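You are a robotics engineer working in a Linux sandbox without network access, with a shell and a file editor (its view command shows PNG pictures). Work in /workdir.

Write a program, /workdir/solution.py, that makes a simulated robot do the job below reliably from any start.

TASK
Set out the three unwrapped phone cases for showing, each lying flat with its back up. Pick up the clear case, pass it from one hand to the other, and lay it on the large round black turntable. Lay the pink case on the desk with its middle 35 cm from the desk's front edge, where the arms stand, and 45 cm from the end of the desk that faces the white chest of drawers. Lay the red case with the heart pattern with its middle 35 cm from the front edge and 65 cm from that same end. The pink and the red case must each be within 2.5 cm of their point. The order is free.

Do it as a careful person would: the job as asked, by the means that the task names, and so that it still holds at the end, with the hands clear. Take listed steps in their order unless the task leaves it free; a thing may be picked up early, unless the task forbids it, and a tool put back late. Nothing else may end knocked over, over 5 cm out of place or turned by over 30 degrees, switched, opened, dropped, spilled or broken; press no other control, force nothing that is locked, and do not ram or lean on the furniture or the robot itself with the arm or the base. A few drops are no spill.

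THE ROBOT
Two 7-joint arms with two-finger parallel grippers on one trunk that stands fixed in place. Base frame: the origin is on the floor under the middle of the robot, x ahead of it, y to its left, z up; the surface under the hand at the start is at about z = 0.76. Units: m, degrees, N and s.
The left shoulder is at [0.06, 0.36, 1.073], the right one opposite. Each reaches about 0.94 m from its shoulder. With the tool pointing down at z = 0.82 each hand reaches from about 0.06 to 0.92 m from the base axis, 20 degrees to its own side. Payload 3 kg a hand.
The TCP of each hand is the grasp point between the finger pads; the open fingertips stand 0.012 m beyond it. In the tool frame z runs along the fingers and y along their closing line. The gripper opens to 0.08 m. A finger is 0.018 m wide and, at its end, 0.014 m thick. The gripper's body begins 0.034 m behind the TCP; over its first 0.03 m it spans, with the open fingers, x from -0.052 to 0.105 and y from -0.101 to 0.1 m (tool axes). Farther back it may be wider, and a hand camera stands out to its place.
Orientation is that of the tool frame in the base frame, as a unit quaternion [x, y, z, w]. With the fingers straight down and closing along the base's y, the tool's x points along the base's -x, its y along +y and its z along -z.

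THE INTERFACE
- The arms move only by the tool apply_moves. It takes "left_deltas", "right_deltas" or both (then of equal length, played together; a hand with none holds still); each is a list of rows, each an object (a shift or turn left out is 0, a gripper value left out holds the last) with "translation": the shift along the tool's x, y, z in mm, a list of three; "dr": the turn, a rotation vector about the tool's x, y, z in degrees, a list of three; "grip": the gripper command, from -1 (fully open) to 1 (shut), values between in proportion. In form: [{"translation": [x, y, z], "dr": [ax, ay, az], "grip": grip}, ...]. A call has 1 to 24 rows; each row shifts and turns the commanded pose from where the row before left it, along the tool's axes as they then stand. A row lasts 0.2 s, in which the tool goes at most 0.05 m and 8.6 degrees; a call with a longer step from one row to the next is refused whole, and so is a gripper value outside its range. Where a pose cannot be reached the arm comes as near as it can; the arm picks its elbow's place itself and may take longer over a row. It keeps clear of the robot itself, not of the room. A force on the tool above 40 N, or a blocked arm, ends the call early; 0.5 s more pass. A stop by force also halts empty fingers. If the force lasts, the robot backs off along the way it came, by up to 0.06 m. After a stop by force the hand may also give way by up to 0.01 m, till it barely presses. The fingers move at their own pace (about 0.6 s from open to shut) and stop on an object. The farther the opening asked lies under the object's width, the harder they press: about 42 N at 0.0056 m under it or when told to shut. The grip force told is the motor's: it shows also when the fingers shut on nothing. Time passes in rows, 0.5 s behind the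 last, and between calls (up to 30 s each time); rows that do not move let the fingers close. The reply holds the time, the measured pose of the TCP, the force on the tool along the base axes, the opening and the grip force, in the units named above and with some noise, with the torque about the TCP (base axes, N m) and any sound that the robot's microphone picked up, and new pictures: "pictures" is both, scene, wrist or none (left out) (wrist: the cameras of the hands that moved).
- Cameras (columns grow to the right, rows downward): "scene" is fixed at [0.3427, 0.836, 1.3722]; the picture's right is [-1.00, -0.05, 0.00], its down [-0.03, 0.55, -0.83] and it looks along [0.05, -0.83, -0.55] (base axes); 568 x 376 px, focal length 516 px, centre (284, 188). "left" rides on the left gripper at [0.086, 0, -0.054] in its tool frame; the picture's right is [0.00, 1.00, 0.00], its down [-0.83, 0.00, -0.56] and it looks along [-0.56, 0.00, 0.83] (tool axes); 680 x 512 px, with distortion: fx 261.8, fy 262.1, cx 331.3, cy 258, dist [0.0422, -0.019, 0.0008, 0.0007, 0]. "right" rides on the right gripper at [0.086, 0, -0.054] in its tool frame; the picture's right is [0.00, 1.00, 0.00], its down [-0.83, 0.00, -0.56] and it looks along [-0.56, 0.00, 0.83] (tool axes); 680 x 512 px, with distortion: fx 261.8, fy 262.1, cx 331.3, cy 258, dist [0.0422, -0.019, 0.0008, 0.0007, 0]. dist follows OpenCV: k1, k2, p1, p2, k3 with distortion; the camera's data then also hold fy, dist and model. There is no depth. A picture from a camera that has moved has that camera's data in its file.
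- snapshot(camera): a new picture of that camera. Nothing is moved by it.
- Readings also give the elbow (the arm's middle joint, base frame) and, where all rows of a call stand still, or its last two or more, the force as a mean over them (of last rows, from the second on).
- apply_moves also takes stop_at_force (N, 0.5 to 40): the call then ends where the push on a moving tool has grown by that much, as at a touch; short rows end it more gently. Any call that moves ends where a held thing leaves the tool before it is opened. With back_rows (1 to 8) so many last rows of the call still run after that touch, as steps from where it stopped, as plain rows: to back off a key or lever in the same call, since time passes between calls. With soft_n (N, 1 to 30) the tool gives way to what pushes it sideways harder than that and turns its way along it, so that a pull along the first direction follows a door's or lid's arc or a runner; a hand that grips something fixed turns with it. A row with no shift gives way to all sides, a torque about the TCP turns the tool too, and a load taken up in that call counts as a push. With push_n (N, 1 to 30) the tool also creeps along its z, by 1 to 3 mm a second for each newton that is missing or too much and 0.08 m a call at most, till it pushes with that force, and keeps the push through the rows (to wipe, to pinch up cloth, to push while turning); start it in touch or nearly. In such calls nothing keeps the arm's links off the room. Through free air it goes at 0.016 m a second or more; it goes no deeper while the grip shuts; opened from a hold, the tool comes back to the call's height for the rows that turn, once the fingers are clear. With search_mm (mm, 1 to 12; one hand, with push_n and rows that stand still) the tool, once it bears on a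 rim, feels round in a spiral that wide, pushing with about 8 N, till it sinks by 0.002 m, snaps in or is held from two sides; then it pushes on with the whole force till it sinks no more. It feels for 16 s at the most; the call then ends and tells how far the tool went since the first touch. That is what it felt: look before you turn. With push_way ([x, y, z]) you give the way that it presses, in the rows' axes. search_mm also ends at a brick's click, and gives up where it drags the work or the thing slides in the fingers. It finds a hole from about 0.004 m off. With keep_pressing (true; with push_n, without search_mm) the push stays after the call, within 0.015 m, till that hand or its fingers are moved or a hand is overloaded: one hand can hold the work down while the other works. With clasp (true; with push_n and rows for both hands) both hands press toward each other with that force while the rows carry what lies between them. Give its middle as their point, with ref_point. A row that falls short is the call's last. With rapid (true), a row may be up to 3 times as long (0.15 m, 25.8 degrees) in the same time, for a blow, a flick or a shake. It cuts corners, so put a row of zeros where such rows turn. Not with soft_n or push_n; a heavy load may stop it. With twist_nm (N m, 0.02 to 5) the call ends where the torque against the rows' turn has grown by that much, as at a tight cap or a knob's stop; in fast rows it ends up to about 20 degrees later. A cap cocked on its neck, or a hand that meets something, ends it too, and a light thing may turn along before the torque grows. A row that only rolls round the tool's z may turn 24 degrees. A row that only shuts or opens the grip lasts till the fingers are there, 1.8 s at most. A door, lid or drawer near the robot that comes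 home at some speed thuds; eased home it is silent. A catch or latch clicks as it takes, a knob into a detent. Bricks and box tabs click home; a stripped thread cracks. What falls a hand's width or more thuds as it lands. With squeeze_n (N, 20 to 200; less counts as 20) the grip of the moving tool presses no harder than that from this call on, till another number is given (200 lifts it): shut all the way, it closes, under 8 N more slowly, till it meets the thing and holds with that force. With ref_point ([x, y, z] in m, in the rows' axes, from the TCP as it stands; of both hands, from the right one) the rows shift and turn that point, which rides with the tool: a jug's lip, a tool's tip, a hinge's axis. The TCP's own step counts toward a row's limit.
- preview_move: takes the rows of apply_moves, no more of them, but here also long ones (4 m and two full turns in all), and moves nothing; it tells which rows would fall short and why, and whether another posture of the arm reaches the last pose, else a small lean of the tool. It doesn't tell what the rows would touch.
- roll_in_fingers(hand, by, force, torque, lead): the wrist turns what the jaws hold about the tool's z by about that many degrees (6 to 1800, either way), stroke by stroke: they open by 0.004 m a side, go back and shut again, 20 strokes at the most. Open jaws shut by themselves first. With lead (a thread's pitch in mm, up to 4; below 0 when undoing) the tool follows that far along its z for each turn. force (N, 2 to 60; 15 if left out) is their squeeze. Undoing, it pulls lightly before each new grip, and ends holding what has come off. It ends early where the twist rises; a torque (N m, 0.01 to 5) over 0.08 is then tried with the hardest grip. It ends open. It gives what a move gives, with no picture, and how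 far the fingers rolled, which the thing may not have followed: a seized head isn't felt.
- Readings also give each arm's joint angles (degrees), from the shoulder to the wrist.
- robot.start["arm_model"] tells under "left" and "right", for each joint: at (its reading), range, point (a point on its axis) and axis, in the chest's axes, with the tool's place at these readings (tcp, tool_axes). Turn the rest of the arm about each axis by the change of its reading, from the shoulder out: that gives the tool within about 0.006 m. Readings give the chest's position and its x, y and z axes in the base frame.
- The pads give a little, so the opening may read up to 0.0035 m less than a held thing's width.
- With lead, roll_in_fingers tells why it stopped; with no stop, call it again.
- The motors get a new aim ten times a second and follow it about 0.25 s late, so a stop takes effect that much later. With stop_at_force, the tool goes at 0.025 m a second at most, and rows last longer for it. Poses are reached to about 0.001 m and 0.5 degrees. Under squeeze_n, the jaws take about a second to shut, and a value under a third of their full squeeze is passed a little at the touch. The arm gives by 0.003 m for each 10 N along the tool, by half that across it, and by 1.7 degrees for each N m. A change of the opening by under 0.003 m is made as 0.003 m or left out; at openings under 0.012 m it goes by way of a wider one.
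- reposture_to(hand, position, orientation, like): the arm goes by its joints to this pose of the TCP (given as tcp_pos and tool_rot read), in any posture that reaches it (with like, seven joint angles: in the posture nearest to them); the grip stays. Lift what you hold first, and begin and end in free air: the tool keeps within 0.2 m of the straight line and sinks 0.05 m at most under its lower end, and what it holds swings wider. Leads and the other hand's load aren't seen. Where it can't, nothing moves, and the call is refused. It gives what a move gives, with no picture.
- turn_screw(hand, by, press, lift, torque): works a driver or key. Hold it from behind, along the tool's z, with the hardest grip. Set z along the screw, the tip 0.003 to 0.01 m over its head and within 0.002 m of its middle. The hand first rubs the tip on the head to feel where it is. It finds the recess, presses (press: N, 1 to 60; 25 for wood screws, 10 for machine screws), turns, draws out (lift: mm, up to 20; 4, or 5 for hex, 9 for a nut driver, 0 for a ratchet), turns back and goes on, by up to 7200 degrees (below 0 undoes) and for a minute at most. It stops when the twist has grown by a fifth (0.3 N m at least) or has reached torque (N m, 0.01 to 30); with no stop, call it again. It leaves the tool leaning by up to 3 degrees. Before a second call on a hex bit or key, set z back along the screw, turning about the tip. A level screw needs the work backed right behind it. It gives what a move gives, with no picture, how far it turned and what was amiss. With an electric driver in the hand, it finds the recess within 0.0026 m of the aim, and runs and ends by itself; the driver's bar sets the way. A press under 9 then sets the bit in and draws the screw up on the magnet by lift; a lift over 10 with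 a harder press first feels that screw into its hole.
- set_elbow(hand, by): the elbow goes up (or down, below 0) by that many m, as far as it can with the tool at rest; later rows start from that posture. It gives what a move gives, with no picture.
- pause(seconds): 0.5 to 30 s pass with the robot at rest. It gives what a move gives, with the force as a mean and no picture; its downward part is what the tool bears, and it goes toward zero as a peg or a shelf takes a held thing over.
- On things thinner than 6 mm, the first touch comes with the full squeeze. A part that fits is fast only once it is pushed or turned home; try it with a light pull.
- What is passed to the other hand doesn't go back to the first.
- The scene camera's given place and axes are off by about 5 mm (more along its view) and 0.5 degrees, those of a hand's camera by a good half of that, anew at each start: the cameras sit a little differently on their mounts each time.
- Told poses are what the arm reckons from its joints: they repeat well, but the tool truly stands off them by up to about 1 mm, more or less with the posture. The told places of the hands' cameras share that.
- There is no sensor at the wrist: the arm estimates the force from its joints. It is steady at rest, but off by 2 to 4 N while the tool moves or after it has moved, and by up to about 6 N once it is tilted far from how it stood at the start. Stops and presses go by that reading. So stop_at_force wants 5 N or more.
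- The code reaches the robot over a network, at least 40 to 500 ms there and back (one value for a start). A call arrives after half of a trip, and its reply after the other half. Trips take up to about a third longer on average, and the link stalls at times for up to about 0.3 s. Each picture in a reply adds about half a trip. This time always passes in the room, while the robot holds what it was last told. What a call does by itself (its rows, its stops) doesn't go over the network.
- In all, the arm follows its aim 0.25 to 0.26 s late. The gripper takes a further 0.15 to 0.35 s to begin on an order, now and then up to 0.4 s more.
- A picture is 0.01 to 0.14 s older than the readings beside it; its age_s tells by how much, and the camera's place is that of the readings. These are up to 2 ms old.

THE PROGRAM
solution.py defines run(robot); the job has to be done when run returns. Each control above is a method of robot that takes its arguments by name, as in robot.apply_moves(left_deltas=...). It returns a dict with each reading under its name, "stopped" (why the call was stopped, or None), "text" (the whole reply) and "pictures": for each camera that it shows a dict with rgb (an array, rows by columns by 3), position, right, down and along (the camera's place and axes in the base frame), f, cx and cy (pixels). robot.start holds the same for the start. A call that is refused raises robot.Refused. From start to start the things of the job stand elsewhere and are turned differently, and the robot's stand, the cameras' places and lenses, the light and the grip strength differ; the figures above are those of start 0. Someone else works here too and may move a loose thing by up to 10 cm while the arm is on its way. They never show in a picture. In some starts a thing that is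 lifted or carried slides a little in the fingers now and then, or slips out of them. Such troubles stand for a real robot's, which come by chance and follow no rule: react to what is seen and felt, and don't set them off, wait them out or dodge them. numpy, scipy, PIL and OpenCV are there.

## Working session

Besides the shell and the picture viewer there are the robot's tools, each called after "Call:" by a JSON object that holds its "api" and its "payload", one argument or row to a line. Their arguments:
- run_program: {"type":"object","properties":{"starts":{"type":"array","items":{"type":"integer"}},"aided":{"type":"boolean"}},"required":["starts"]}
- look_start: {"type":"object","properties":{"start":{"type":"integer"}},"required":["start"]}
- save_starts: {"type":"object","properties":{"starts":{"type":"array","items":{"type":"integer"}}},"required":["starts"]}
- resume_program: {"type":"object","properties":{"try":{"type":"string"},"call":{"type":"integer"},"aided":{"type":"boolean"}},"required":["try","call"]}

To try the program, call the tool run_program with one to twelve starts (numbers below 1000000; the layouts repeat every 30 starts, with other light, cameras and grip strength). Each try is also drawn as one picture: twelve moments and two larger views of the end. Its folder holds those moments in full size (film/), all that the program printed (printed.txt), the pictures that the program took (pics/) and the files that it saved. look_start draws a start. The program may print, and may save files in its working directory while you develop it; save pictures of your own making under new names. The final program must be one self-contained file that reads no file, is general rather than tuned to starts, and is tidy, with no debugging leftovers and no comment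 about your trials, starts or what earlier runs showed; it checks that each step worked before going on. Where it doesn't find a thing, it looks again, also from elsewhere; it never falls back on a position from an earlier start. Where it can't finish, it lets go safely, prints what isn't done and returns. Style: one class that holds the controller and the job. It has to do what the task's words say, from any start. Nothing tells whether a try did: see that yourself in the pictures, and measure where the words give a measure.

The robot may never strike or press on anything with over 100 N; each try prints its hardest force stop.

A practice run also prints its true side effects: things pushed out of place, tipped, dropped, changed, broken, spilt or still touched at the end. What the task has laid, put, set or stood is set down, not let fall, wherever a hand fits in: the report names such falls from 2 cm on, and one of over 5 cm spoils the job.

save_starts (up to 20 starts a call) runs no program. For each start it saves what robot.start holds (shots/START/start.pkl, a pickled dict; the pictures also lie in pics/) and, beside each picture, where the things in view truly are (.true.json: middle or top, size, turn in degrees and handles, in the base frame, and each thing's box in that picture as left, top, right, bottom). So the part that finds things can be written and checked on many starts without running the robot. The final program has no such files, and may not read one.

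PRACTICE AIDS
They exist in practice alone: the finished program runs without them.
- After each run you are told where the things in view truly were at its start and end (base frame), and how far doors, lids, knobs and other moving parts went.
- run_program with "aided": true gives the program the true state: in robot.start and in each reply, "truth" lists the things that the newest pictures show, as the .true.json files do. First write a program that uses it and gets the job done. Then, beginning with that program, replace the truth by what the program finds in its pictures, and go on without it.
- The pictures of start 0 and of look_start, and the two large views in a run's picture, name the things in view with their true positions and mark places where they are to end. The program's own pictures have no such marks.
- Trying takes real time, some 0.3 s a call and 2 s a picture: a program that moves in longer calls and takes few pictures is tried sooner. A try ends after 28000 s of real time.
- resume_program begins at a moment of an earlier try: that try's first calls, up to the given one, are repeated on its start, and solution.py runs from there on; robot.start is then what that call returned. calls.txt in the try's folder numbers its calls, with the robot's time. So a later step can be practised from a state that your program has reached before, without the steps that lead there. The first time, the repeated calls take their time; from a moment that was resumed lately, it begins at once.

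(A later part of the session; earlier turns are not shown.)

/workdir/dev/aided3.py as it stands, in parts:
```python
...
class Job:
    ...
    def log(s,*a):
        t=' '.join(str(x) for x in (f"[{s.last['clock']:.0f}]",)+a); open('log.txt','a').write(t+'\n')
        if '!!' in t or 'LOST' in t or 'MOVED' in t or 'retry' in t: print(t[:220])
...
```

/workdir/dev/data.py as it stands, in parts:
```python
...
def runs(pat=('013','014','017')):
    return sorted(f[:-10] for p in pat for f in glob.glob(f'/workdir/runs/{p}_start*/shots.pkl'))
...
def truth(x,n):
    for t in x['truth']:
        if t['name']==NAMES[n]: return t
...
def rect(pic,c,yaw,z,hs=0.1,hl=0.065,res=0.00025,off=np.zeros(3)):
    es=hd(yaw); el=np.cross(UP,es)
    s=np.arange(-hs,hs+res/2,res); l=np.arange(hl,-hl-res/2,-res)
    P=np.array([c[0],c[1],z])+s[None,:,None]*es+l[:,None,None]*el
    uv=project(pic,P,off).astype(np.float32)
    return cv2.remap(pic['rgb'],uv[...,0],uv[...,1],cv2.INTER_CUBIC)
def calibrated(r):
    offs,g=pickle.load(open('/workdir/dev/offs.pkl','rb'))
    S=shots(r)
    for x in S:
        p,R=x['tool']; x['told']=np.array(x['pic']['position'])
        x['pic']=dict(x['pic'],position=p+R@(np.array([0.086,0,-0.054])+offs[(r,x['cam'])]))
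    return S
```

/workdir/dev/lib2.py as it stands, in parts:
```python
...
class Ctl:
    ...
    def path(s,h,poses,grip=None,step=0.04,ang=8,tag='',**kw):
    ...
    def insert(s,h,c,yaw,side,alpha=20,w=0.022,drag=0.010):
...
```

View /workdir/dev/o.png

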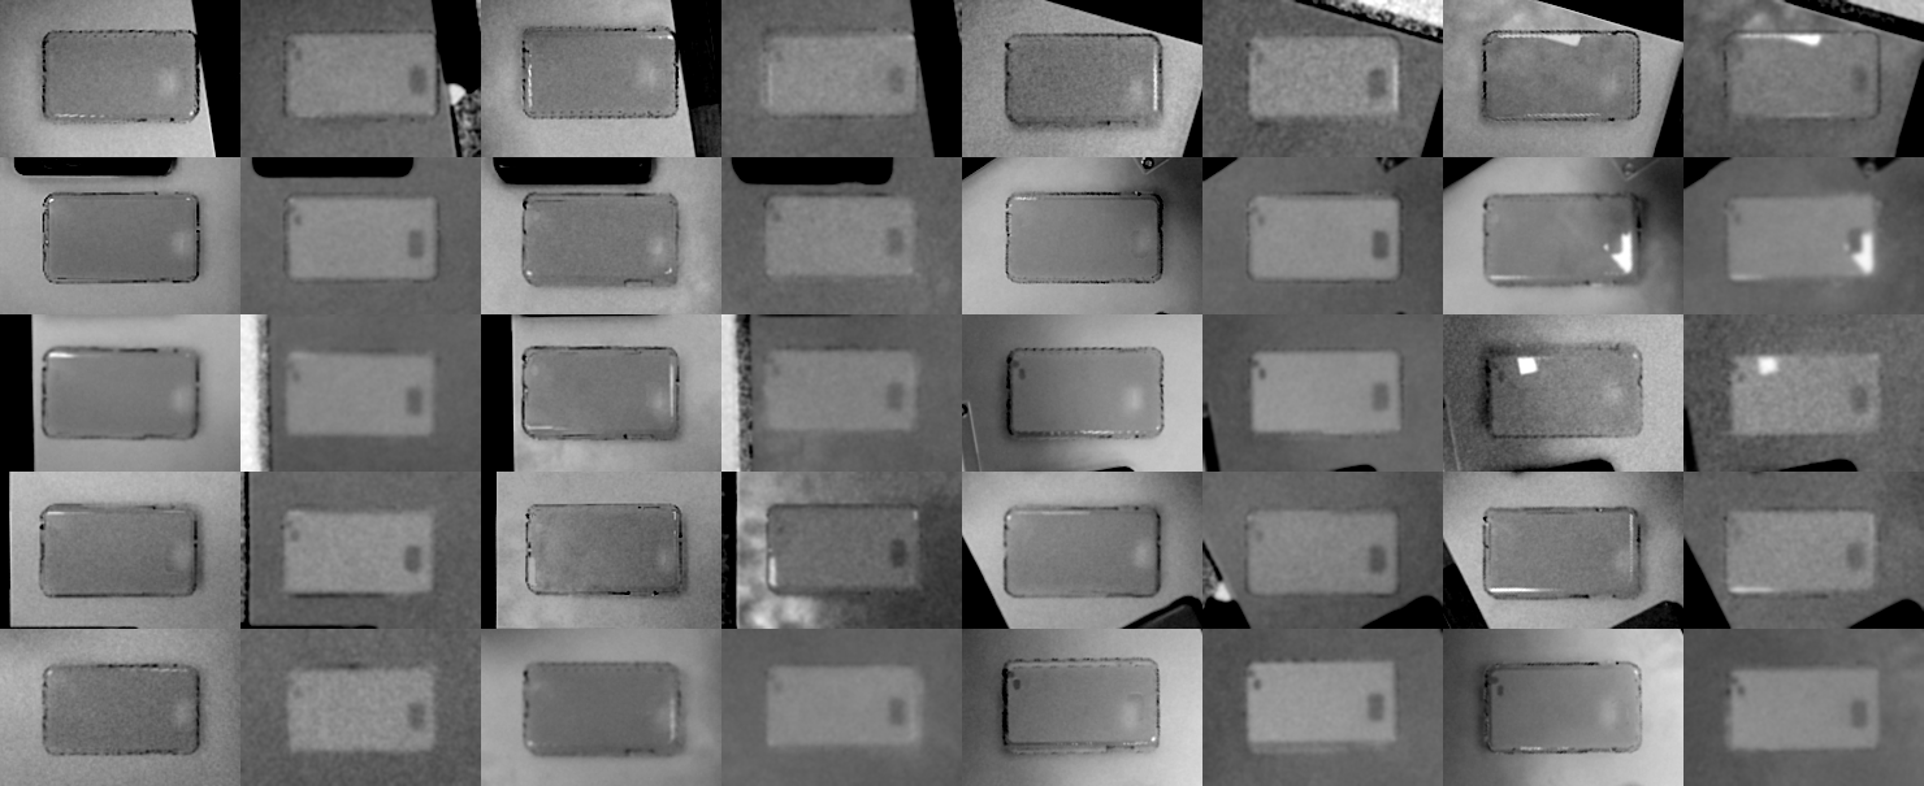

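```bash
cd /workdir; ls; ls dev; cat dev/aided3.py
```

```text
dev
pics
runs
shots
solution.py
start0
aided.py
aided2.py
aided3.py
data.py
e1.py
e2.py
e3.py
e4.py
e5.py
e6.py
e7.py
e8.py
k1.py
k2.py
kin.py
lib.py
lib2.py
m_scene0.png
m_scene1.png
m_scene2.png
mk.sh
mont.py
o.png
offs.pkl
padfit.py
summ.py
x1.py
x2.py
x3.py
import numpy as np, pickle
from scipy.spatial.transform import Rotation as Rot
UP=np.array([0,0,1.])
DESK=0.76
NAMES={'pink':'pink argyle phone case','red':'red heart phone case','clear':'clear argyle phone case','tt':'turntable','desk':'desk'}
def frame(z,y):
    z=np.array(z,float);z/=np.linalg.norm(z);y=np.array(y,float);y=y-z*(y@z);y/=np.linalg.norm(y)
    return np.c_[np.cross(y,z),y,z]
def turn(ax,deg): return Rot.from_rotvec(np.array(ax,float)*np.radians(deg)).as_matrix()
def hd(deg): return np.array([np.cos(np.radians(deg)),np.sin(np.radians(deg)),0])
def G(w): return float(np.clip(1-2*w/0.08,-1,1))
def wrap(a): return (a+180)%360-180
def axes(az,slope):
    a=hd(az); t=np.radians(slope)
    return a*np.cos(t)-UP*np.sin(t), a*np.sin(t)+UP*np.cos(t)
class Job:
    def __init__(s,robot):
        s.r=robot; s.last=robot.start; s.T={}; s.shots=[]; s.note(robot.start)
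    def note(s,r):
        for t in r['truth']: s.T[t['name']]=t
    def log(s,*a):
        t=' '.join(str(x) for x in (f"[{s.last['clock']:.0f}]",)+a); open('log.txt','a').write(t+'\n')
        if '!!' in t or 'LOST' in t or 'MOVED' in t or 'retry' in t: print(t[:220])
    def pose(s,h): return np.array(s.last[h+'_tcp_pos'],float),Rot.from_quat(s.last[h+'_tool_rot']).as_matrix()
    def width(s,h): return s.last[h+'_gripper_width']
    def rows(s,h,poses,step,ang):
        p0,R0=s.pose(h); out=[]
        for p,R in poses:
            rv=Rot.from_matrix(R0.T@R).as_rotvec()
            n=int(max(1,np.ceil(np.linalg.norm(p-p0)/step),np.ceil(np.degrees(np.linalg.norm(rv))/ang)))
            for i in range(n):
                Rc=R0@Rot.from_rotvec(rv*i/n).as_matrix()
                out.append({'translation':(Rc.T@(p-p0)/n*1000).tolist(),'dr':(np.degrees(rv)/n).tolist()})
            p0,R0=p,R
        return out
    def follow(s,h,poses,w=None,step=0.04,ang=8,**kw):
        rows=s.rows(h,poses,step,ang)
        if w is not None: rows[0]['grip']=G(w)
        for i in range(0,len(rows),24):
            s.last=s.r.apply_moves(**{h+'_deltas':rows[i:i+24]},**kw)
            if s.last['stopped']: break
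        pp,RR=s.pose(h); p,R=poses[-1]
        e=np.linalg.norm(pp-p); a=np.degrees(Rot.from_matrix(RR.T@R).magnitude())
        st=s.last['stopped']
        if (st and 'as was asked' not in st) or (not st and (e>0.003 or a>1.5)):
            s.log('!!',h,pp.round(4),'err',((pp-p)*1000).round(1),round(a,1),'F',s.last[h+'_ft_force'],'q',np.round(s.last[h+'_joint angles']).astype(int).tolist(),'w',s.width(h),st)
        return not st
    def move(s,h,p,R=None,**kw): return s.follow(h,[(np.array(p,float),s.pose(h)[1] if R is None else R)],**kw)
    def shift(s,h,d,**kw): return s.move(h,s.pose(h)[0]+d,**kw)
    def jaws(s,h,w):
        s.last=s.r.apply_moves(**{h+'_deltas':[{'grip':G(w)}]}); return s.width(h)
    def reachable(s,h,poses):
        return 'every row is in reach' in s.r.preview_move(**{h+'_deltas':s.rows(h,poses,10,400)})['text']
    def look(s,cam,tag):
        r=s.r.snapshot(camera=cam); s.note(r)
        p=dict(r['pictures'][cam]); 
        s.shots.append(dict(tag=tag,cam=cam,pic=p,truth=r['truth'],tool=s.pose(cam) if cam!='scene' else None,width=s.width(cam) if cam!='scene' else None))
    def case(s,n):
        t=s.T[NAMES[n]]; return np.array(t['centre'][:2]+[DESK]),t['yaw']+90
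    def tell(s,tag,n):
        t=s.T[NAMES[n]]; s.log(tag,n,t['centre'],t['yaw']+90,'tilt',t['tilt'],'w',s.width('left'),s.width('right'),'f',s.last['left_grasp_force'],s.last['right_grasp_force'])
    def sweep(s,a,b,long=False):
        (p0,R0),(p1,R1)=a,b
        y=lambda R:np.degrees(np.arctan2(R[1,1],R[0,1]))
        d=wrap(y(R1)-y(R0))
        rest=Rot.from_matrix(R0.T@turn(UP,-d)@R1).as_rotvec()
        if long: d-=360*np.sign(d)
        n=int(abs(d)//60)+1
        return [(p0+(p1-p0)*k/n,turn(UP,d*k/n)@R0@Rot.from_rotvec(rest*k/n).as_matrix()) for k in range(1,n+1)]
    def hole_poses(s,c,yaw,side):
        es=hd(yaw); el=np.cross(UP,es)
        R0=frame(-UP,-side*es); R1=turn(el,-20)@R0
        heel=np.array([0,side*0.025,0.012])
        tgt=c+0.012*UP+0.0505*es-0.0055*el
        return es,el,R0,R1,heel,tgt
    def q7(s,h,p,R):
        sg=1 if h=='right' else -1
        az=np.degrees(np.arctan2(p[1]+sg*0.36,p[0]-0.06))
        psi=np.degrees(np.arctan2(R[1,1],R[0,1]))-90
        return sg*az,wrap(sg*(az-psi)+45)-45
    def travel(s,h,p,R,like=None):
        if like is None:
            q1,q7=s.q7(h,p,R); like=[q1,10,0,140,0,35,q7]
        try: s.last=s.r.reposture_to(hand=h,position=[float(v) for v in p],orientation=Rot.from_matrix(R).as_quat().tolist(),like=[float(v) for v in like])
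        except s.r.Refused as e:
            s.log('!! refused',h,np.round(p,3),str(e)[:200]); return False
        pp,RR=s.pose(h); e=np.linalg.norm(pp-p)
        if e>0.002 or s.last['stopped']: s.log('!! travel',h,round(e,4),s.last['stopped'])
        return True
    def q(s,h): return np.round(s.last[h+'_joint angles']).astype(int).tolist()
    def swing(s,h,a,b):
        (p0,R0),(p1,R1)=a,b
        sg=1 if h=='right' else -1
        a0,k0=s.q7(h,p0,R0); a1,k1=s.q7(h,p1,R1)
        d=sg*((a1-a0)-(k1-k0))
        rest=Rot.from_matrix(R0.T@turn(UP,-d)@R1).as_rotvec()
        n=int(abs(d)//45)+1
        return [(p0+(p1-p0)*k/n,turn(UP,d*k/n)@R0@Rot.from_rotvec(rest*k/n).as_matrix()) for k in range(1,n+1)]
    def plan(s,hands,n,dest):
        c,yaw=s.case(n)
        if len(hands)>1:
            w=c-0.025*hd(yaw); own=hands[0]
            if np.hypot(w[0]-0.06,w[1]-(0.36 if own=='left' else -0.36))<0.34: hands=hands[::-1]
        for h in hands:
            opts=[]
            for side in (1,-1):
                es,el,R0,R1,heel,tgt=s.hole_poses(c,yaw,side)
                m=min(164-abs(s.q7(h,*P)[1]+45) for P in [(tgt,R0),dest(side)[0]])
                opts.append((min(m,45)-0.001*side*(1 if h=='left' else -1),side))
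            for m,side in sorted(opts,reverse=True):
                es,el,R0,R1,heel,tgt=s.hole_poses(c,yaw,side)
                if s.pose(h)[0][2]<0.93: s.move(h,np.r_[s.pose(h)[0][:2],0.95])
                if not s.travel(h,tgt+0.18*UP,R0): continue
                up=(tgt+0.015*es+0.03*UP,R0)
                pick=[(tgt+0.11*UP,R0),(tgt-R1@heel,R1),(tgt-0.01*es-R1@heel,R1),(tgt+0.015*es,R0),up]
                d=dest(side)
                if s.reachable(h,pick+s.swing(h,up,d[0])+d[1:]):
                    s.log('plan',n,h,side,round(m),s.q(h)); return h,side,[pick[0]],False
                s.log('!! unreachable',n,h,side,round(m),s.q(h))
            s.park(h)
        raise RuntimeError('no plan')
    def plan_old(s,hands,n,dest):
        c,yaw=s.case(n)
        for h in hands:
          for long in (False,True):
            for side in ((-1,1) if n=='clear' else (1,-1) if h=='right' else (-1,1)):
                es,el,R0,R1,heel,tgt=s.hole_poses(c,yaw,side)
                hover=(tgt+0.11*UP,R0)
                way=s.sweep(s.pose(h),hover,long)
                up=(tgt+0.015*es+0.03*UP,R0)
                pick=[(tgt-R1@heel,R1),(tgt-0.01*es-R1@heel,R1),(tgt+0.015*es,R0),up]
                for l2 in (False,True):
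                    d=dest(side)
                    carry=s.sweep(up,d[0],l2)
                    if s.reachable(h,way+pick+carry+d[1:]): 
                        s.log('plan',n,h,side,long,l2); return h,side,way,l2
        raise RuntimeError('no plan')
    def pick(s,hands,n,dest):
        for attempt in range(4):
            h,side,way,l2=s.plan(hands,n,dest)
            c0,y0=s.case(n)
            s.follow(h,way,w=0.022)
            s.look(h,'hover '+n)
            c,yaw=s.case(n)
            if np.linalg.norm(c-c0)>0.003 or abs(wrap(yaw-y0))>2: s.tell('MOVED at hover',n); continue
            es,el,R0,R1,heel,tgt=s.hole_poses(c,yaw,side)
            s.move(h,tgt+0.045*UP-R0@heel,R0,step=0.025)
            s.move(h,tgt+0.045*UP-R1@heel,R1,ang=4)
            s.move(h,tgt+0.012*UP-R1@heel,R1,step=0.012)
            s.look(h,'near '+n)
            c,yaw=s.case(n)
            if np.linalg.norm(c-c0)>0.003 or abs(wrap(yaw-y0))>2: s.tell('MOVED at near',n); s.shift(h,0.1*UP); continue
            s.move(h,tgt+0.003*UP-R1@heel,R1)
            s.move(h,tgt-0.007*UP-R1@heel,R1,step=0.0015,stop_at_force=5)
            p,R=s.pose(h); H=p+R@heel; depth=tgt[2]-H[2]
            H=H+0.0007*UP
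            poses=[(H-R1@heel,R1),(H-0.01*es-R1@heel,R1)]
            for k in range(1,6):
                Rk=turn(el,-20*(1-k/5))@R0
                poses.append((H-(0.01+0.0004*k)*es-Rk@heel,Rk))
            s.follow(h,poses,step=0.003,ang=4.1)
            p=poses[-1][0]
            ok=s.move(h,[p[0],p[1],DESK+0.0135],R0,step=0.0015,stop_at_force=5)
            z=s.pose(h)[0][2]-0.012
            w=s.jaws(h,0.0118)
            s.log('pick',n,'depth',round(depth*1000,1),'tip',round(z,4),ok,'w',w,'q',np.round(s.last[h+'_joint angles']).astype(int).tolist())
            if w>0.0128 and s.shift(h,0.03*UP,step=0.01): return h,side,l2
            s.jaws(h,0.019); s.shift(h,0.1*UP); s.look(h,'retry '+n); s.tell('retry',n)
        raise RuntimeError('no pick')
    def park(s,h):
        sg=1 if h=='left' else -1
        if s.pose(h)[0][2]<0.98: s.move(h,np.r_[s.pose(h)[0][:2],1.0])
        s.travel(h,np.array([0.52,sg*0.42,1.08]),frame(-UP,hd(90)))
    def survey(s):
        R=frame(-UP,hd(90))@turn([0,1,0],34)
        for h,y in (('left',0.22),('right',-0.22)):
            s.travel(h,np.array([0.47,y,1.1]),R); s.jaws(h,0.08)
        for h in ('left','right'): s.look(h,'survey')
    def held_pose(s,c,es,en,side):
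        el=np.cross(en,es)
        return c+0.067*es+0.0135*en-0.0055*el,frame(-en,-side*es)
    def do_desk(s,n,goal,hands):
        for attempt in range(4):
            dest=lambda side:[s.held_pose(goal+0.03*UP,hd(0),UP,side),s.held_pose(goal,hd(0),UP,side)]
            h,side,l2=s.pick(hands,n,dest)
            d=dest(side)
            if s.follow(h,s.swing(h,s.pose(h),d[0]),step=0.03):
                s.look(h,'held '+n); s.tell('held',n)
                s.move(h,d[1][0]+0.0005*UP,d[1][1],step=0.005,stop_at_force=6)
                s.jaws(h,0.019)
                s.shift(h,0.025*UP,step=0.008); s.shift(h,0.08*UP)
                s.look(h,'laid '+n); s.tell('laid',n)
                s.park(h); return
            s.shift(h,0.12*UP); s.look(h,'lost '+n); s.tell('LOST',n)
    def do_clear(s):
        x=s.front+0.33
        es,en=axes(90,28); el=np.cross(en,es)
        C=np.array([x,0.0,0.83])
        dest=lambda side:[s.held_pose(np.array([x,0,DESK+0.03]),hd(90),UP,side),s.held_pose(C,es,en,side)]
        for attempt in range(4):
            h,side,l2=s.pick(['left'],'clear',dest)
            d=dest(side)
            if s.follow(h,s.swing(h,s.pose(h),d[0])+d[1:],step=0.03): break
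            s.shift(h,0.12*UP); s.look(h,'lost clear'); s.tell('LOST','clear')
        s.look('left','present'); s.tell('present','clear')
        gs,gl=0.005,0.037
        RR=frame(es,en); pR=C+(-0.0745+gs)*es+gl*el+0.010*en
        s.travel('right',pR-0.10*es+0.08*UP,RR,[35,15,-13,138,97,58,-58]); s.move('right',pR-0.06*es,RR,w=0.044)
        s.look('right','facing')
        s.move('right',pR,RR,step=0.012)
        w=s.jaws('right',0)
        if w<0.009: raise RuntimeError('pass missed')
        s.jaws('left',0.019)
        s.move('left',s.pose('left')[0]+0.035*en,step=0.01)
        s.shift('left',0.06*UP+0.04*hd(90))
        s.look('left','passed'); s.tell(f'passed {w}','clear')
        s.move('left',np.r_[s.pose('left')[0][:2],1.0])
        s.travel('left',np.array([s.front+0.38,0.2,1.05]),turn(UP,-55)@frame(-UP,hd(90))); s.look('left','tt2')
        tt=np.array(s.T['turntable']['top'])
        az=42; th=27; off=0.010
        a=hd(az); es,en=axes(az,th); el=np.cross(en,es)
        far=tt+(0.0745-off)*a+0.004*UP
        p=far-(0.149-gs)*es+0.006*en+gl*el
        R=frame(es,en)
        s.follow('right',[(s.pose('right')[0]+0.02*UP,RR),(p+0.015*UP,R)],step=0.03)
        s.look('right','over'); s.tell('over','clear')
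        s.move('right',p,R,step=0.008)
        s.jaws('right',0.04); s.jaws('right',0.08)
        heel=np.array([0,-0.054,0.012]); pad=np.array([0,-0.04,-gs])
        R2=frame(*axes(az,45))
        rim=far-0.149*np.cos(np.radians(8))*a+gl*el
        p2=rim-R2@pad; p2[2]=tt[2]+0.002-(R2@heel)[2]
        s.move('right',p2,R2,step=0.004,ang=3)
        s.move('right',p2-0.014*a,R2,step=0.003)
        s.follow('right',[(p2-0.016*a-0.016*UP,R2),(p2-0.04*a-0.016*UP,R2)],step=0.003,stop_at_force=8)
        s.shift('right',0.1*UP-0.02*a)
        s.move('right',np.r_[s.pose('right')[0][:2],0.98]); s.travel('right',tt+[-0.07,0,0.17],frame(-UP,hd(90)))
        s.look('right','laid clear'); s.tell('laid','clear'); s.park('left')
        s.park('right')
    def run(s):
        s.survey()
        d=s.T['desk']; s.front=d['centre'][0]-0.3805; end=d['centre'][1]-0.95
        s.travel('right',np.array([0.6,-0.25,1.03]),frame(-UP,hd(90))); s.look('right','turntable')
        s.park('right')
        try: s.do_clear()
        except RuntimeError as e: print('FAILED',e); return
        s.do_desk('pink',np.array([s.front+0.35,end+0.45,DESK]),['right','left'])
        s.do_desk('red',np.array([s.front+0.35,end+0.65,DESK]),['left','right'])
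        s.survey()
        for n in ('clear','pink','red'): s.tell('END',n)
def run(robot):
    j=Job(robot)
    try: j.run()
    except RuntimeError as e: print('FAILED',e)
    finally: pickle.dump(j.shots,open('shots.pkl','wb'))
```

```bash
cd /workdir; cat dev/data.py dev/padfit.py dev/mk.sh dev/mont.py
```

```text
import pickle,glob,numpy as np,cv2
NAMES={'pink':'pink argyle phone case','red':'red heart phone case','clear':'clear argyle phone case','tt':'turntable','desk':'desk'}
UP=np.array([0,0,1.])
def hd(deg): return np.array([np.cos(np.radians(deg)),np.sin(np.radians(deg)),0])
def runs(pat=('013','014','017')):
    return sorted(f[:-10] for p in pat for f in glob.glob(f'/workdir/runs/{p}_start*/shots.pkl'))
def shots(r): return pickle.load(open(r+'/shots.pkl','rb'))
def truth(x,n):
    for t in x['truth']:
        if t['name']==NAMES[n]: return t
def project(pic,P,off=np.zeros(3)):
    d=P-(np.array(pic['position'])+off)
    z=d@np.array(pic['along']); x=d@np.array(pic['right'])/z; y=d@np.array(pic['down'])/z
    k1,k2,p1,p2,k3=pic['dist']; r=x*x+y*y; g=1+r*(k1+r*(k2+r*k3))
    return np.stack([pic['cx']+pic['f']*(x*g+2*p1*x*y+p2*(r+2*x*x)),pic['cy']+pic['fy']*(y*g+p1*(r+2*y*y)+2*p2*x*y)],-1)
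def rect(pic,c,yaw,z,hs=0.1,hl=0.065,res=0.00025,off=np.zeros(3)):
    es=hd(yaw); el=np.cross(UP,es)
    s=np.arange(-hs,hs+res/2,res); l=np.arange(hl,-hl-res/2,-res)
    P=np.array([c[0],c[1],z])+s[None,:,None]*es+l[:,None,None]*el
    uv=project(pic,P,off).astype(np.float32)
    return cv2.remap(pic['rgb'],uv[...,0],uv[...,1],cv2.INTER_CUBIC)
def calibrated(r):
    offs,g=pickle.load(open('/workdir/dev/offs.pkl','rb'))
    S=shots(r)
    for x in S:
        p,R=x['tool']; x['told']=np.array(x['pic']['position'])
        x['pic']=dict(x['pic'],position=p+R@(np.array([0.086,0,-0.054])+offs[(r,x['cam'])]))
    return S
import sys; sys.path.insert(0,'/workdir/dev')
from data import *
from scipy.optimize import minimize
from scipy.ndimage import map_coordinates
al=np.array([-0.562,0,0.8271]); al/=np.linalg.norm(al)
def nominal(pic): return dict(pic,position=np.array([0.086,0,-0.054]),along=al,right=np.array([0,1.,0]),down=np.cross(al,[0,1.,0]))
def edges(g,w):
    a1,z1,t,a2,z0,t2,t3,t4=g
    E=[]
    k=np.linspace(0,1,8)[:,None]
    for sg in (-1,1):
        h=w/2
        for A,B in [((a1,h+0.001,z1),(a1,h+0.008,z1)),((a1,h+t,z1-0.002),(a1,h+t3,z1-0.016)),((0.007,h+t2,z0),(-0.007,h+t4,z0)),((a2,h+0.0075,z0),(a2,h+0.002,z0))]:
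            A=np.array(A)*[1,sg,1];B=np.array(B)*[1,sg,1]
            E.append((A+(B-A)*k,sg))
    return E
def prep(x):
    L=np.log(x['pic']['rgb'].astype(np.float32).mean(2)+12); return cv2.GaussianBlur(L,(0,0),0.7)
def score(x,g,offs):
    tot=0
    for P,sg in edges(g,x['width']):
        uv=project(x['nom'],P[None]-offs[:,None])
        t=uv[:,-1]-uv[:,0]; t/=np.linalg.norm(t,axis=1)[:,None]
        n=(np.c_[t[:,1],-t[:,0]]*sg)[:,None]
        f=lambda q:map_coordinates(x['L'],[q[...,1],q[...,0]],order=1)
        d=f(uv+1.2*n)-f(uv-1.2*n)
        tot=tot+np.tanh(d/0.8).mean(1)
    return tot/8
G0=np.array([0.009,0.010,0.010,-0.009,-0.0055,0.009,0.010,0.009])
def coarse(x,g):
    r=np.arange(-9,9.1,0.7)/1000
    O=np.stack(np.meshgrid(r,r,r),-1).reshape(-1,3)
    sc=score(x,g,O); return O[sc.argmax()]
if __name__=='__main__':
    cams=[]
    for r in runs():
        S=shots(r)
        for cam in ('left','right'):
            X=[x for x in S if x['cam']==cam and (x['tag']=='survey' or x['tag'].startswith('hover'))][:3]
            for x in X: x['L']=prep(x); x['nom']=nominal(dict(x['pic'],rgb=None)); x['pic']=None
            cams.append(dict(r=r,cam=cam,X=X,off=coarse(X[0],G0)))
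    g=G0.copy()
    for it in range(10):
        for c in cams:
            f=lambda o:-np.mean([score(x,g,o[None]/1000)[0] for x in c['X']])
            res=minimize(f,c['off']*1000,method='Nelder-Mead',options=dict(xatol=0.03,fatol=1e-3,initial_simplex=c['off']*1000+np.r_[np.zeros((1,3)),0.5*np.eye(3)]))
            c['off']=res.x/1000; c['sc']=-res.fun
        for j in (1,2,3,5,6,7):
            ds=np.arange(-0.8,0.81,0.1)/1000 if it<2 else np.arange(-0.2,0.21,0.05)/1000
            v=[np.mean([score(x,g+np.eye(8)[j]*d,c['off'][None])[0] for c in cams[it%2::2] for x in c['X']]) for d in ds]
            g[j]+=ds[np.argmax(v)]
        O=np.array([c['off'] for c in cams])*1000
        print(it,(g*1000).round(2),O.mean(0).round(2),O.std(0).round(2),np.mean([c['sc'] for c in cams]),flush=True)
    print(sorted(round(c['sc'],2) for c in cams))
    pickle.dump(({(c['r'],c['cam']):c['off'] for c in cams},g),open('/workdir/dev/offs.pkl','wb'))
mk(){ python3 - "$1" "$2" "${3:-dev/aided3.py}" <<'F'
import sys
a=open(sys.argv[3]).read(); a=a[:a.index('def run(robot):')]
open('/workdir/solution.py','w').write(a+open(sys.argv[1]).read().replace('MODE',sys.argv[2]))
F
}
import sys
from PIL import Image
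out=sys.argv[1]; cols=int(sys.argv[2]); sc=float(sys.argv[3]); fs=sys.argv[4:]
ims=[Image.open(f).convert('RGB') for f in fs]
ims=[i.resize((int(i.width*sc),int(i.height*sc)),Image.LANCZOS) for i in ims]
W=max(i.width for i in ims);H=max(i.height for i in ims)
M=Image.new('RGB',(W*cols,H*((len(ims)+cols-1)//cols)))
for k,i in enumerate(ims): M.paste(i,((k%cols)*W,(k//cols)*H))
M.save(out)
```

```bash
cd /workdir; ls runs | head -80; cat > dev/v1.py <<'E'
import sys; sys.path.insert(0,'/workdir/dev')
from data import *
from PIL import Image
r=runs()[int(sys.argv[1])]
S=calibrated(r)
print(r,[(x['tag'],x['cam']) for x in S])
idx=[int(a) for a in sys.argv[2:]]
ims=[S[i]['pic']['rgb'] for i in idx]
while len(ims)%2: ims.append(ims[0]*0)
Image.fromarray(np.vstack([np.hstack(ims[i:i+2]) for i in range(0,len(ims),2)])).save('/workdir/dev/o.png')
E
python3 dev/v1.py 12 0 1 2 3
```

```text
002_start1
004_start0
005_start0
006_start0
007_start0
008_start0
009_start0
010_start0
011_start0
012_start1
012_start3
013_start1
013_start2
014_start10
014_start11
014_start4
014_start5
014_start6
014_start7
014_start8
014_start9
015_start4
016_start4
017_start11
017_start12
017_start13
017_start14
017_start15
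017_start16
017_start17
017_start18
017_start19
017_start20
017_start21
017_start22
018_start22
019_start18
/workdir/runs/017_start13 [('survey', 'left'), ('survey', 'right'), ('turntable', 'right'), ('hover clear', 'left'), ('near clear', 'left'), ('present', 'left'), ('facing', 'right'), ('passed', 'left'), ('tt2', 'left'), ('over', 'right'), ('laid clear', 'right'), ('hover pink', 'left'), ('near pink', 'left'), ('hover pink', 'left'), ('near pink', 'left'), ('held pink', 'left'), ('laid pink', 'left'), ('hover red', 'right'), ('near red', 'right'), ('held red', 'right'), ('laid red', 'right'), ('survey', 'left'), ('survey', 'right')]
```

View /workdir/dev/o.png

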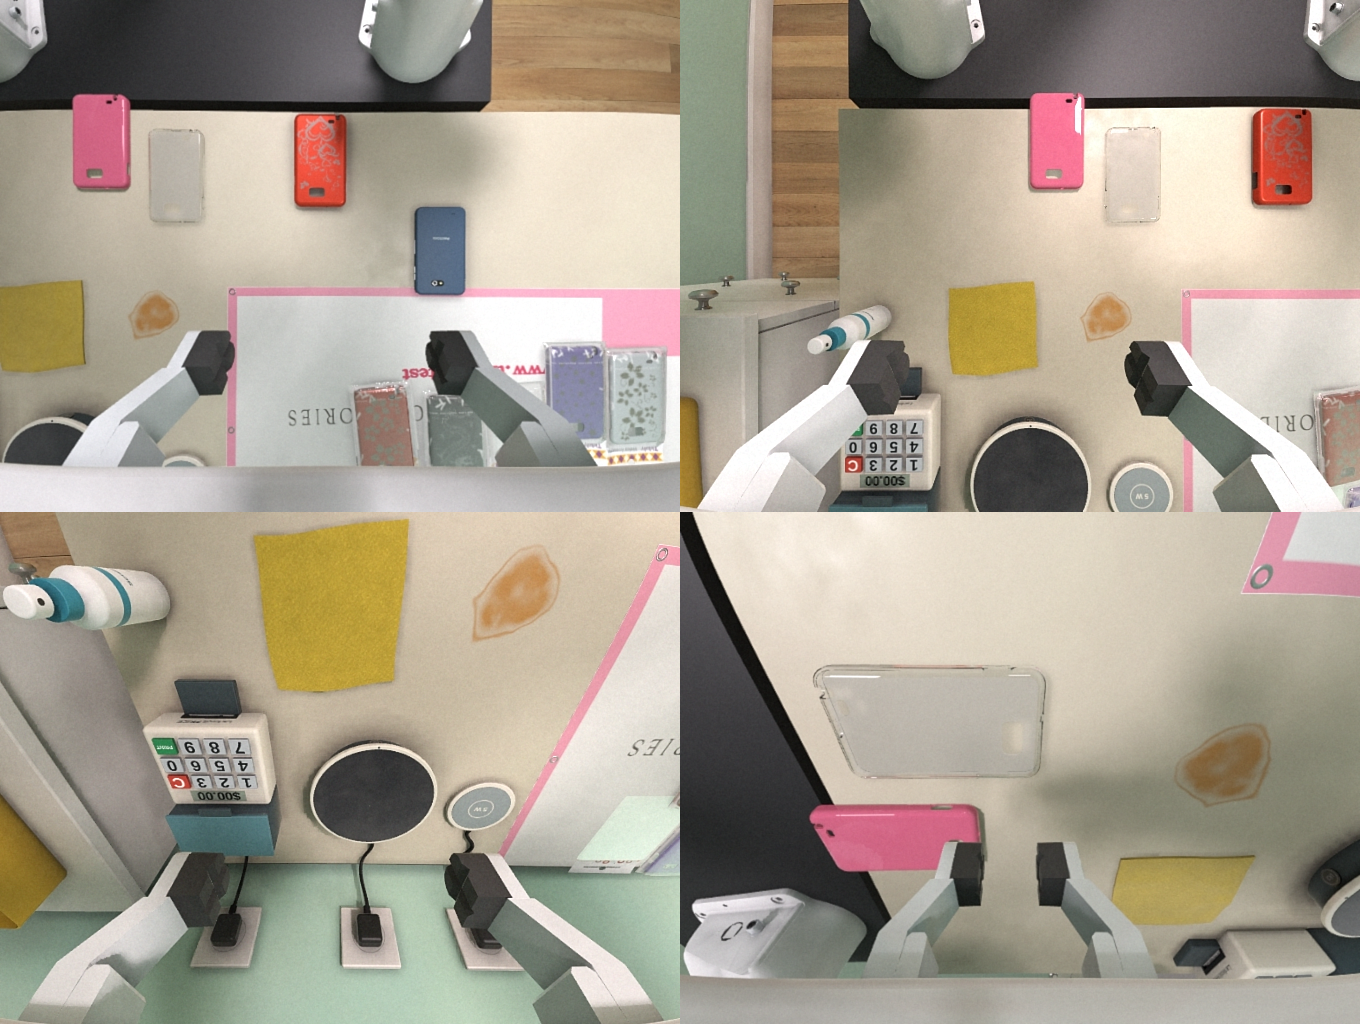

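```bash
cd /workdir; cat > dev/v2.py <<'E'
import sys; sys.path.insert(0,'/workdir/dev')
from data import *
from PIL import Image
tag=sys.argv[1]; n=tag.split()[1]
rows=[]
for r in runs()[int(sys.argv[2]):int(sys.argv[3])]:
    S=calibrated(r)
    x=[x for x in S if x['tag']==tag][-1]
    t=truth(x,n)
    im=rect(x['pic'],t['centre'],t['yaw']+90,0.772,hs=0.095,hl=0.06,res=0.0005).astype(np.float32)
    L=np.log(im.mean(2)+12); C=np.log(im[...,2]+12)-np.log(im[...,0]+12)
    C=cv2.GaussianBlur(C,(0,0),1.5)
    l=np.clip(128+(L-cv2.GaussianBlur(L,(0,0),8))*900,0,255); c=np.clip(128+(C-np.median(C))*1500,0,255)
    rows.append(np.hstack([im,np.dstack([l]*3),np.dstack([c]*3)]).astype(np.uint8))
Image.fromarray(np.vstack(rows)).save('/workdir/dev/o.png')
E
python3 dev/v2.py "hover clear" 0 6
```

```text
(no output)
```

View /workdir/dev/o.png

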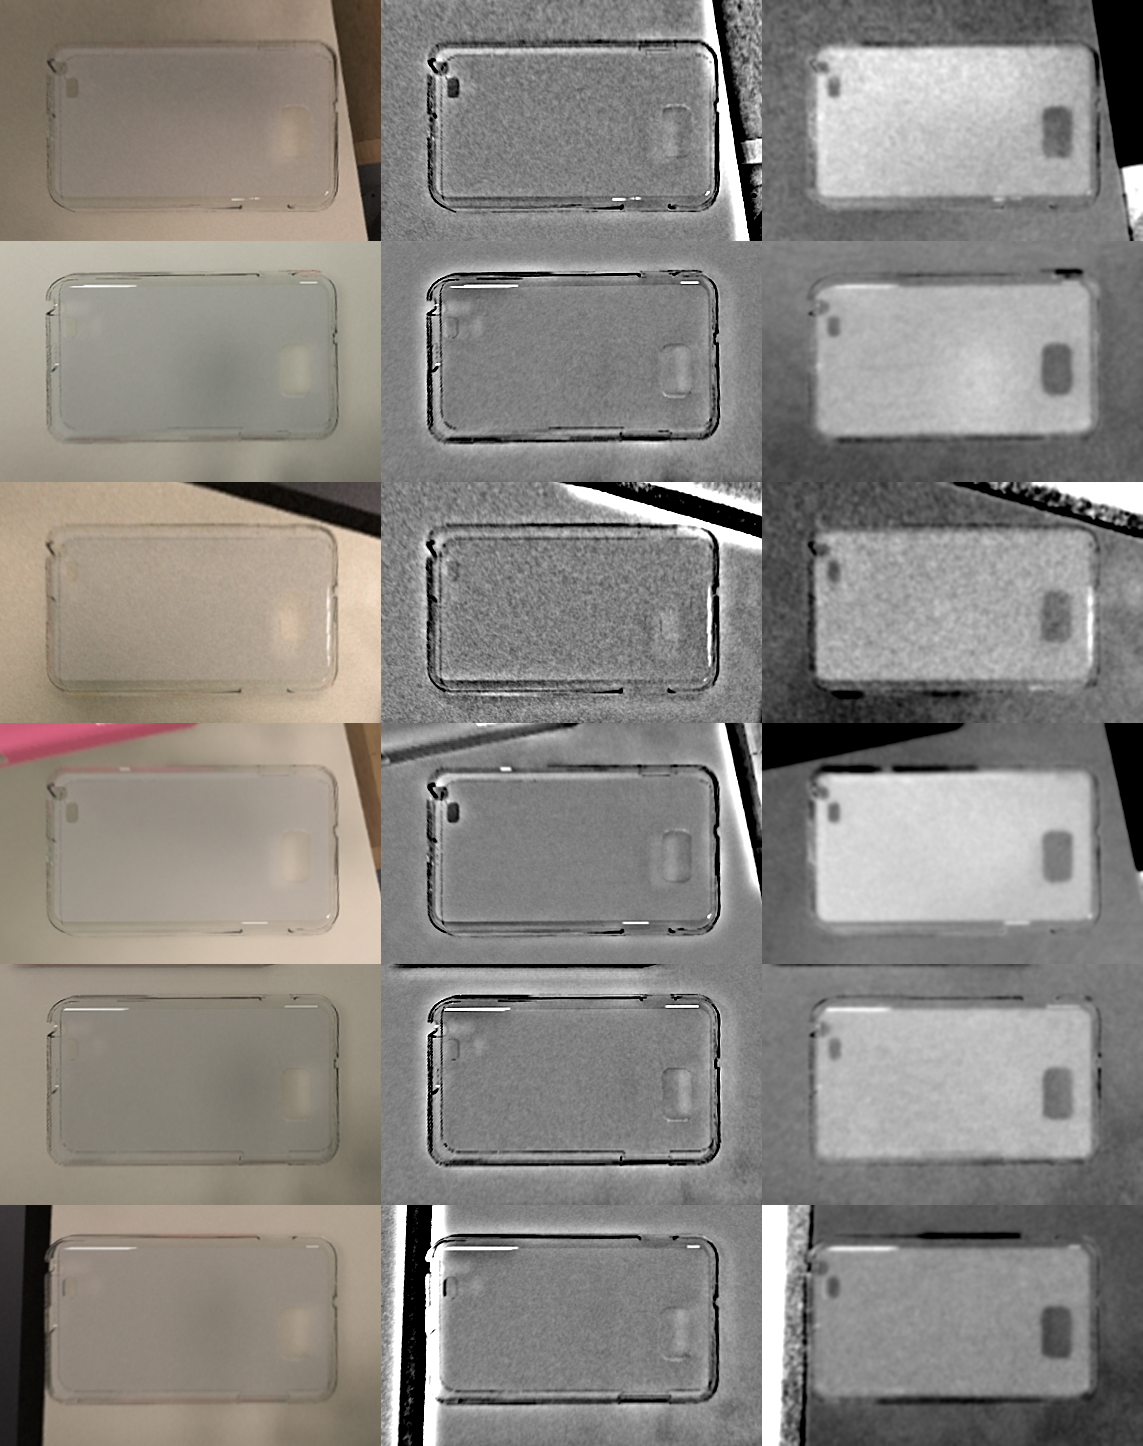

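```bash
cd /workdir; cat > dev/v3.py <<'E'
import sys; sys.path.insert(0,'/workdir/dev')
from data import *
from PIL import Image
rows=[]
for r in runs()[int(sys.argv[2]):int(sys.argv[3])]:
    S=calibrated(r); row=[]
    for n in ('pink','red'):
        X=[x for x in S if x['tag']==sys.argv[1]+' '+n]
        if not X: continue
        x=X[-1]
        t=truth(x,n)
        im=rect(x['pic'],t['centre'],t['yaw']+90,0.772,hs=0.095,hl=0.06,res=0.0006).astype(np.float32)
        C=np.log(im[...,0]+12)-np.log(im[...,1]+12)
        c=np.clip(40+C*130,0,255)
        row+=[im,np.dstack([c]*3)]
    if len(row)==4: rows.append(np.hstack(row).astype(np.uint8))
Image.fromarray(np.vstack(rows)).save('/workdir/dev/o.png')
E
python3 dev/v3.py hover 0 7
```

```text
(no output)
```

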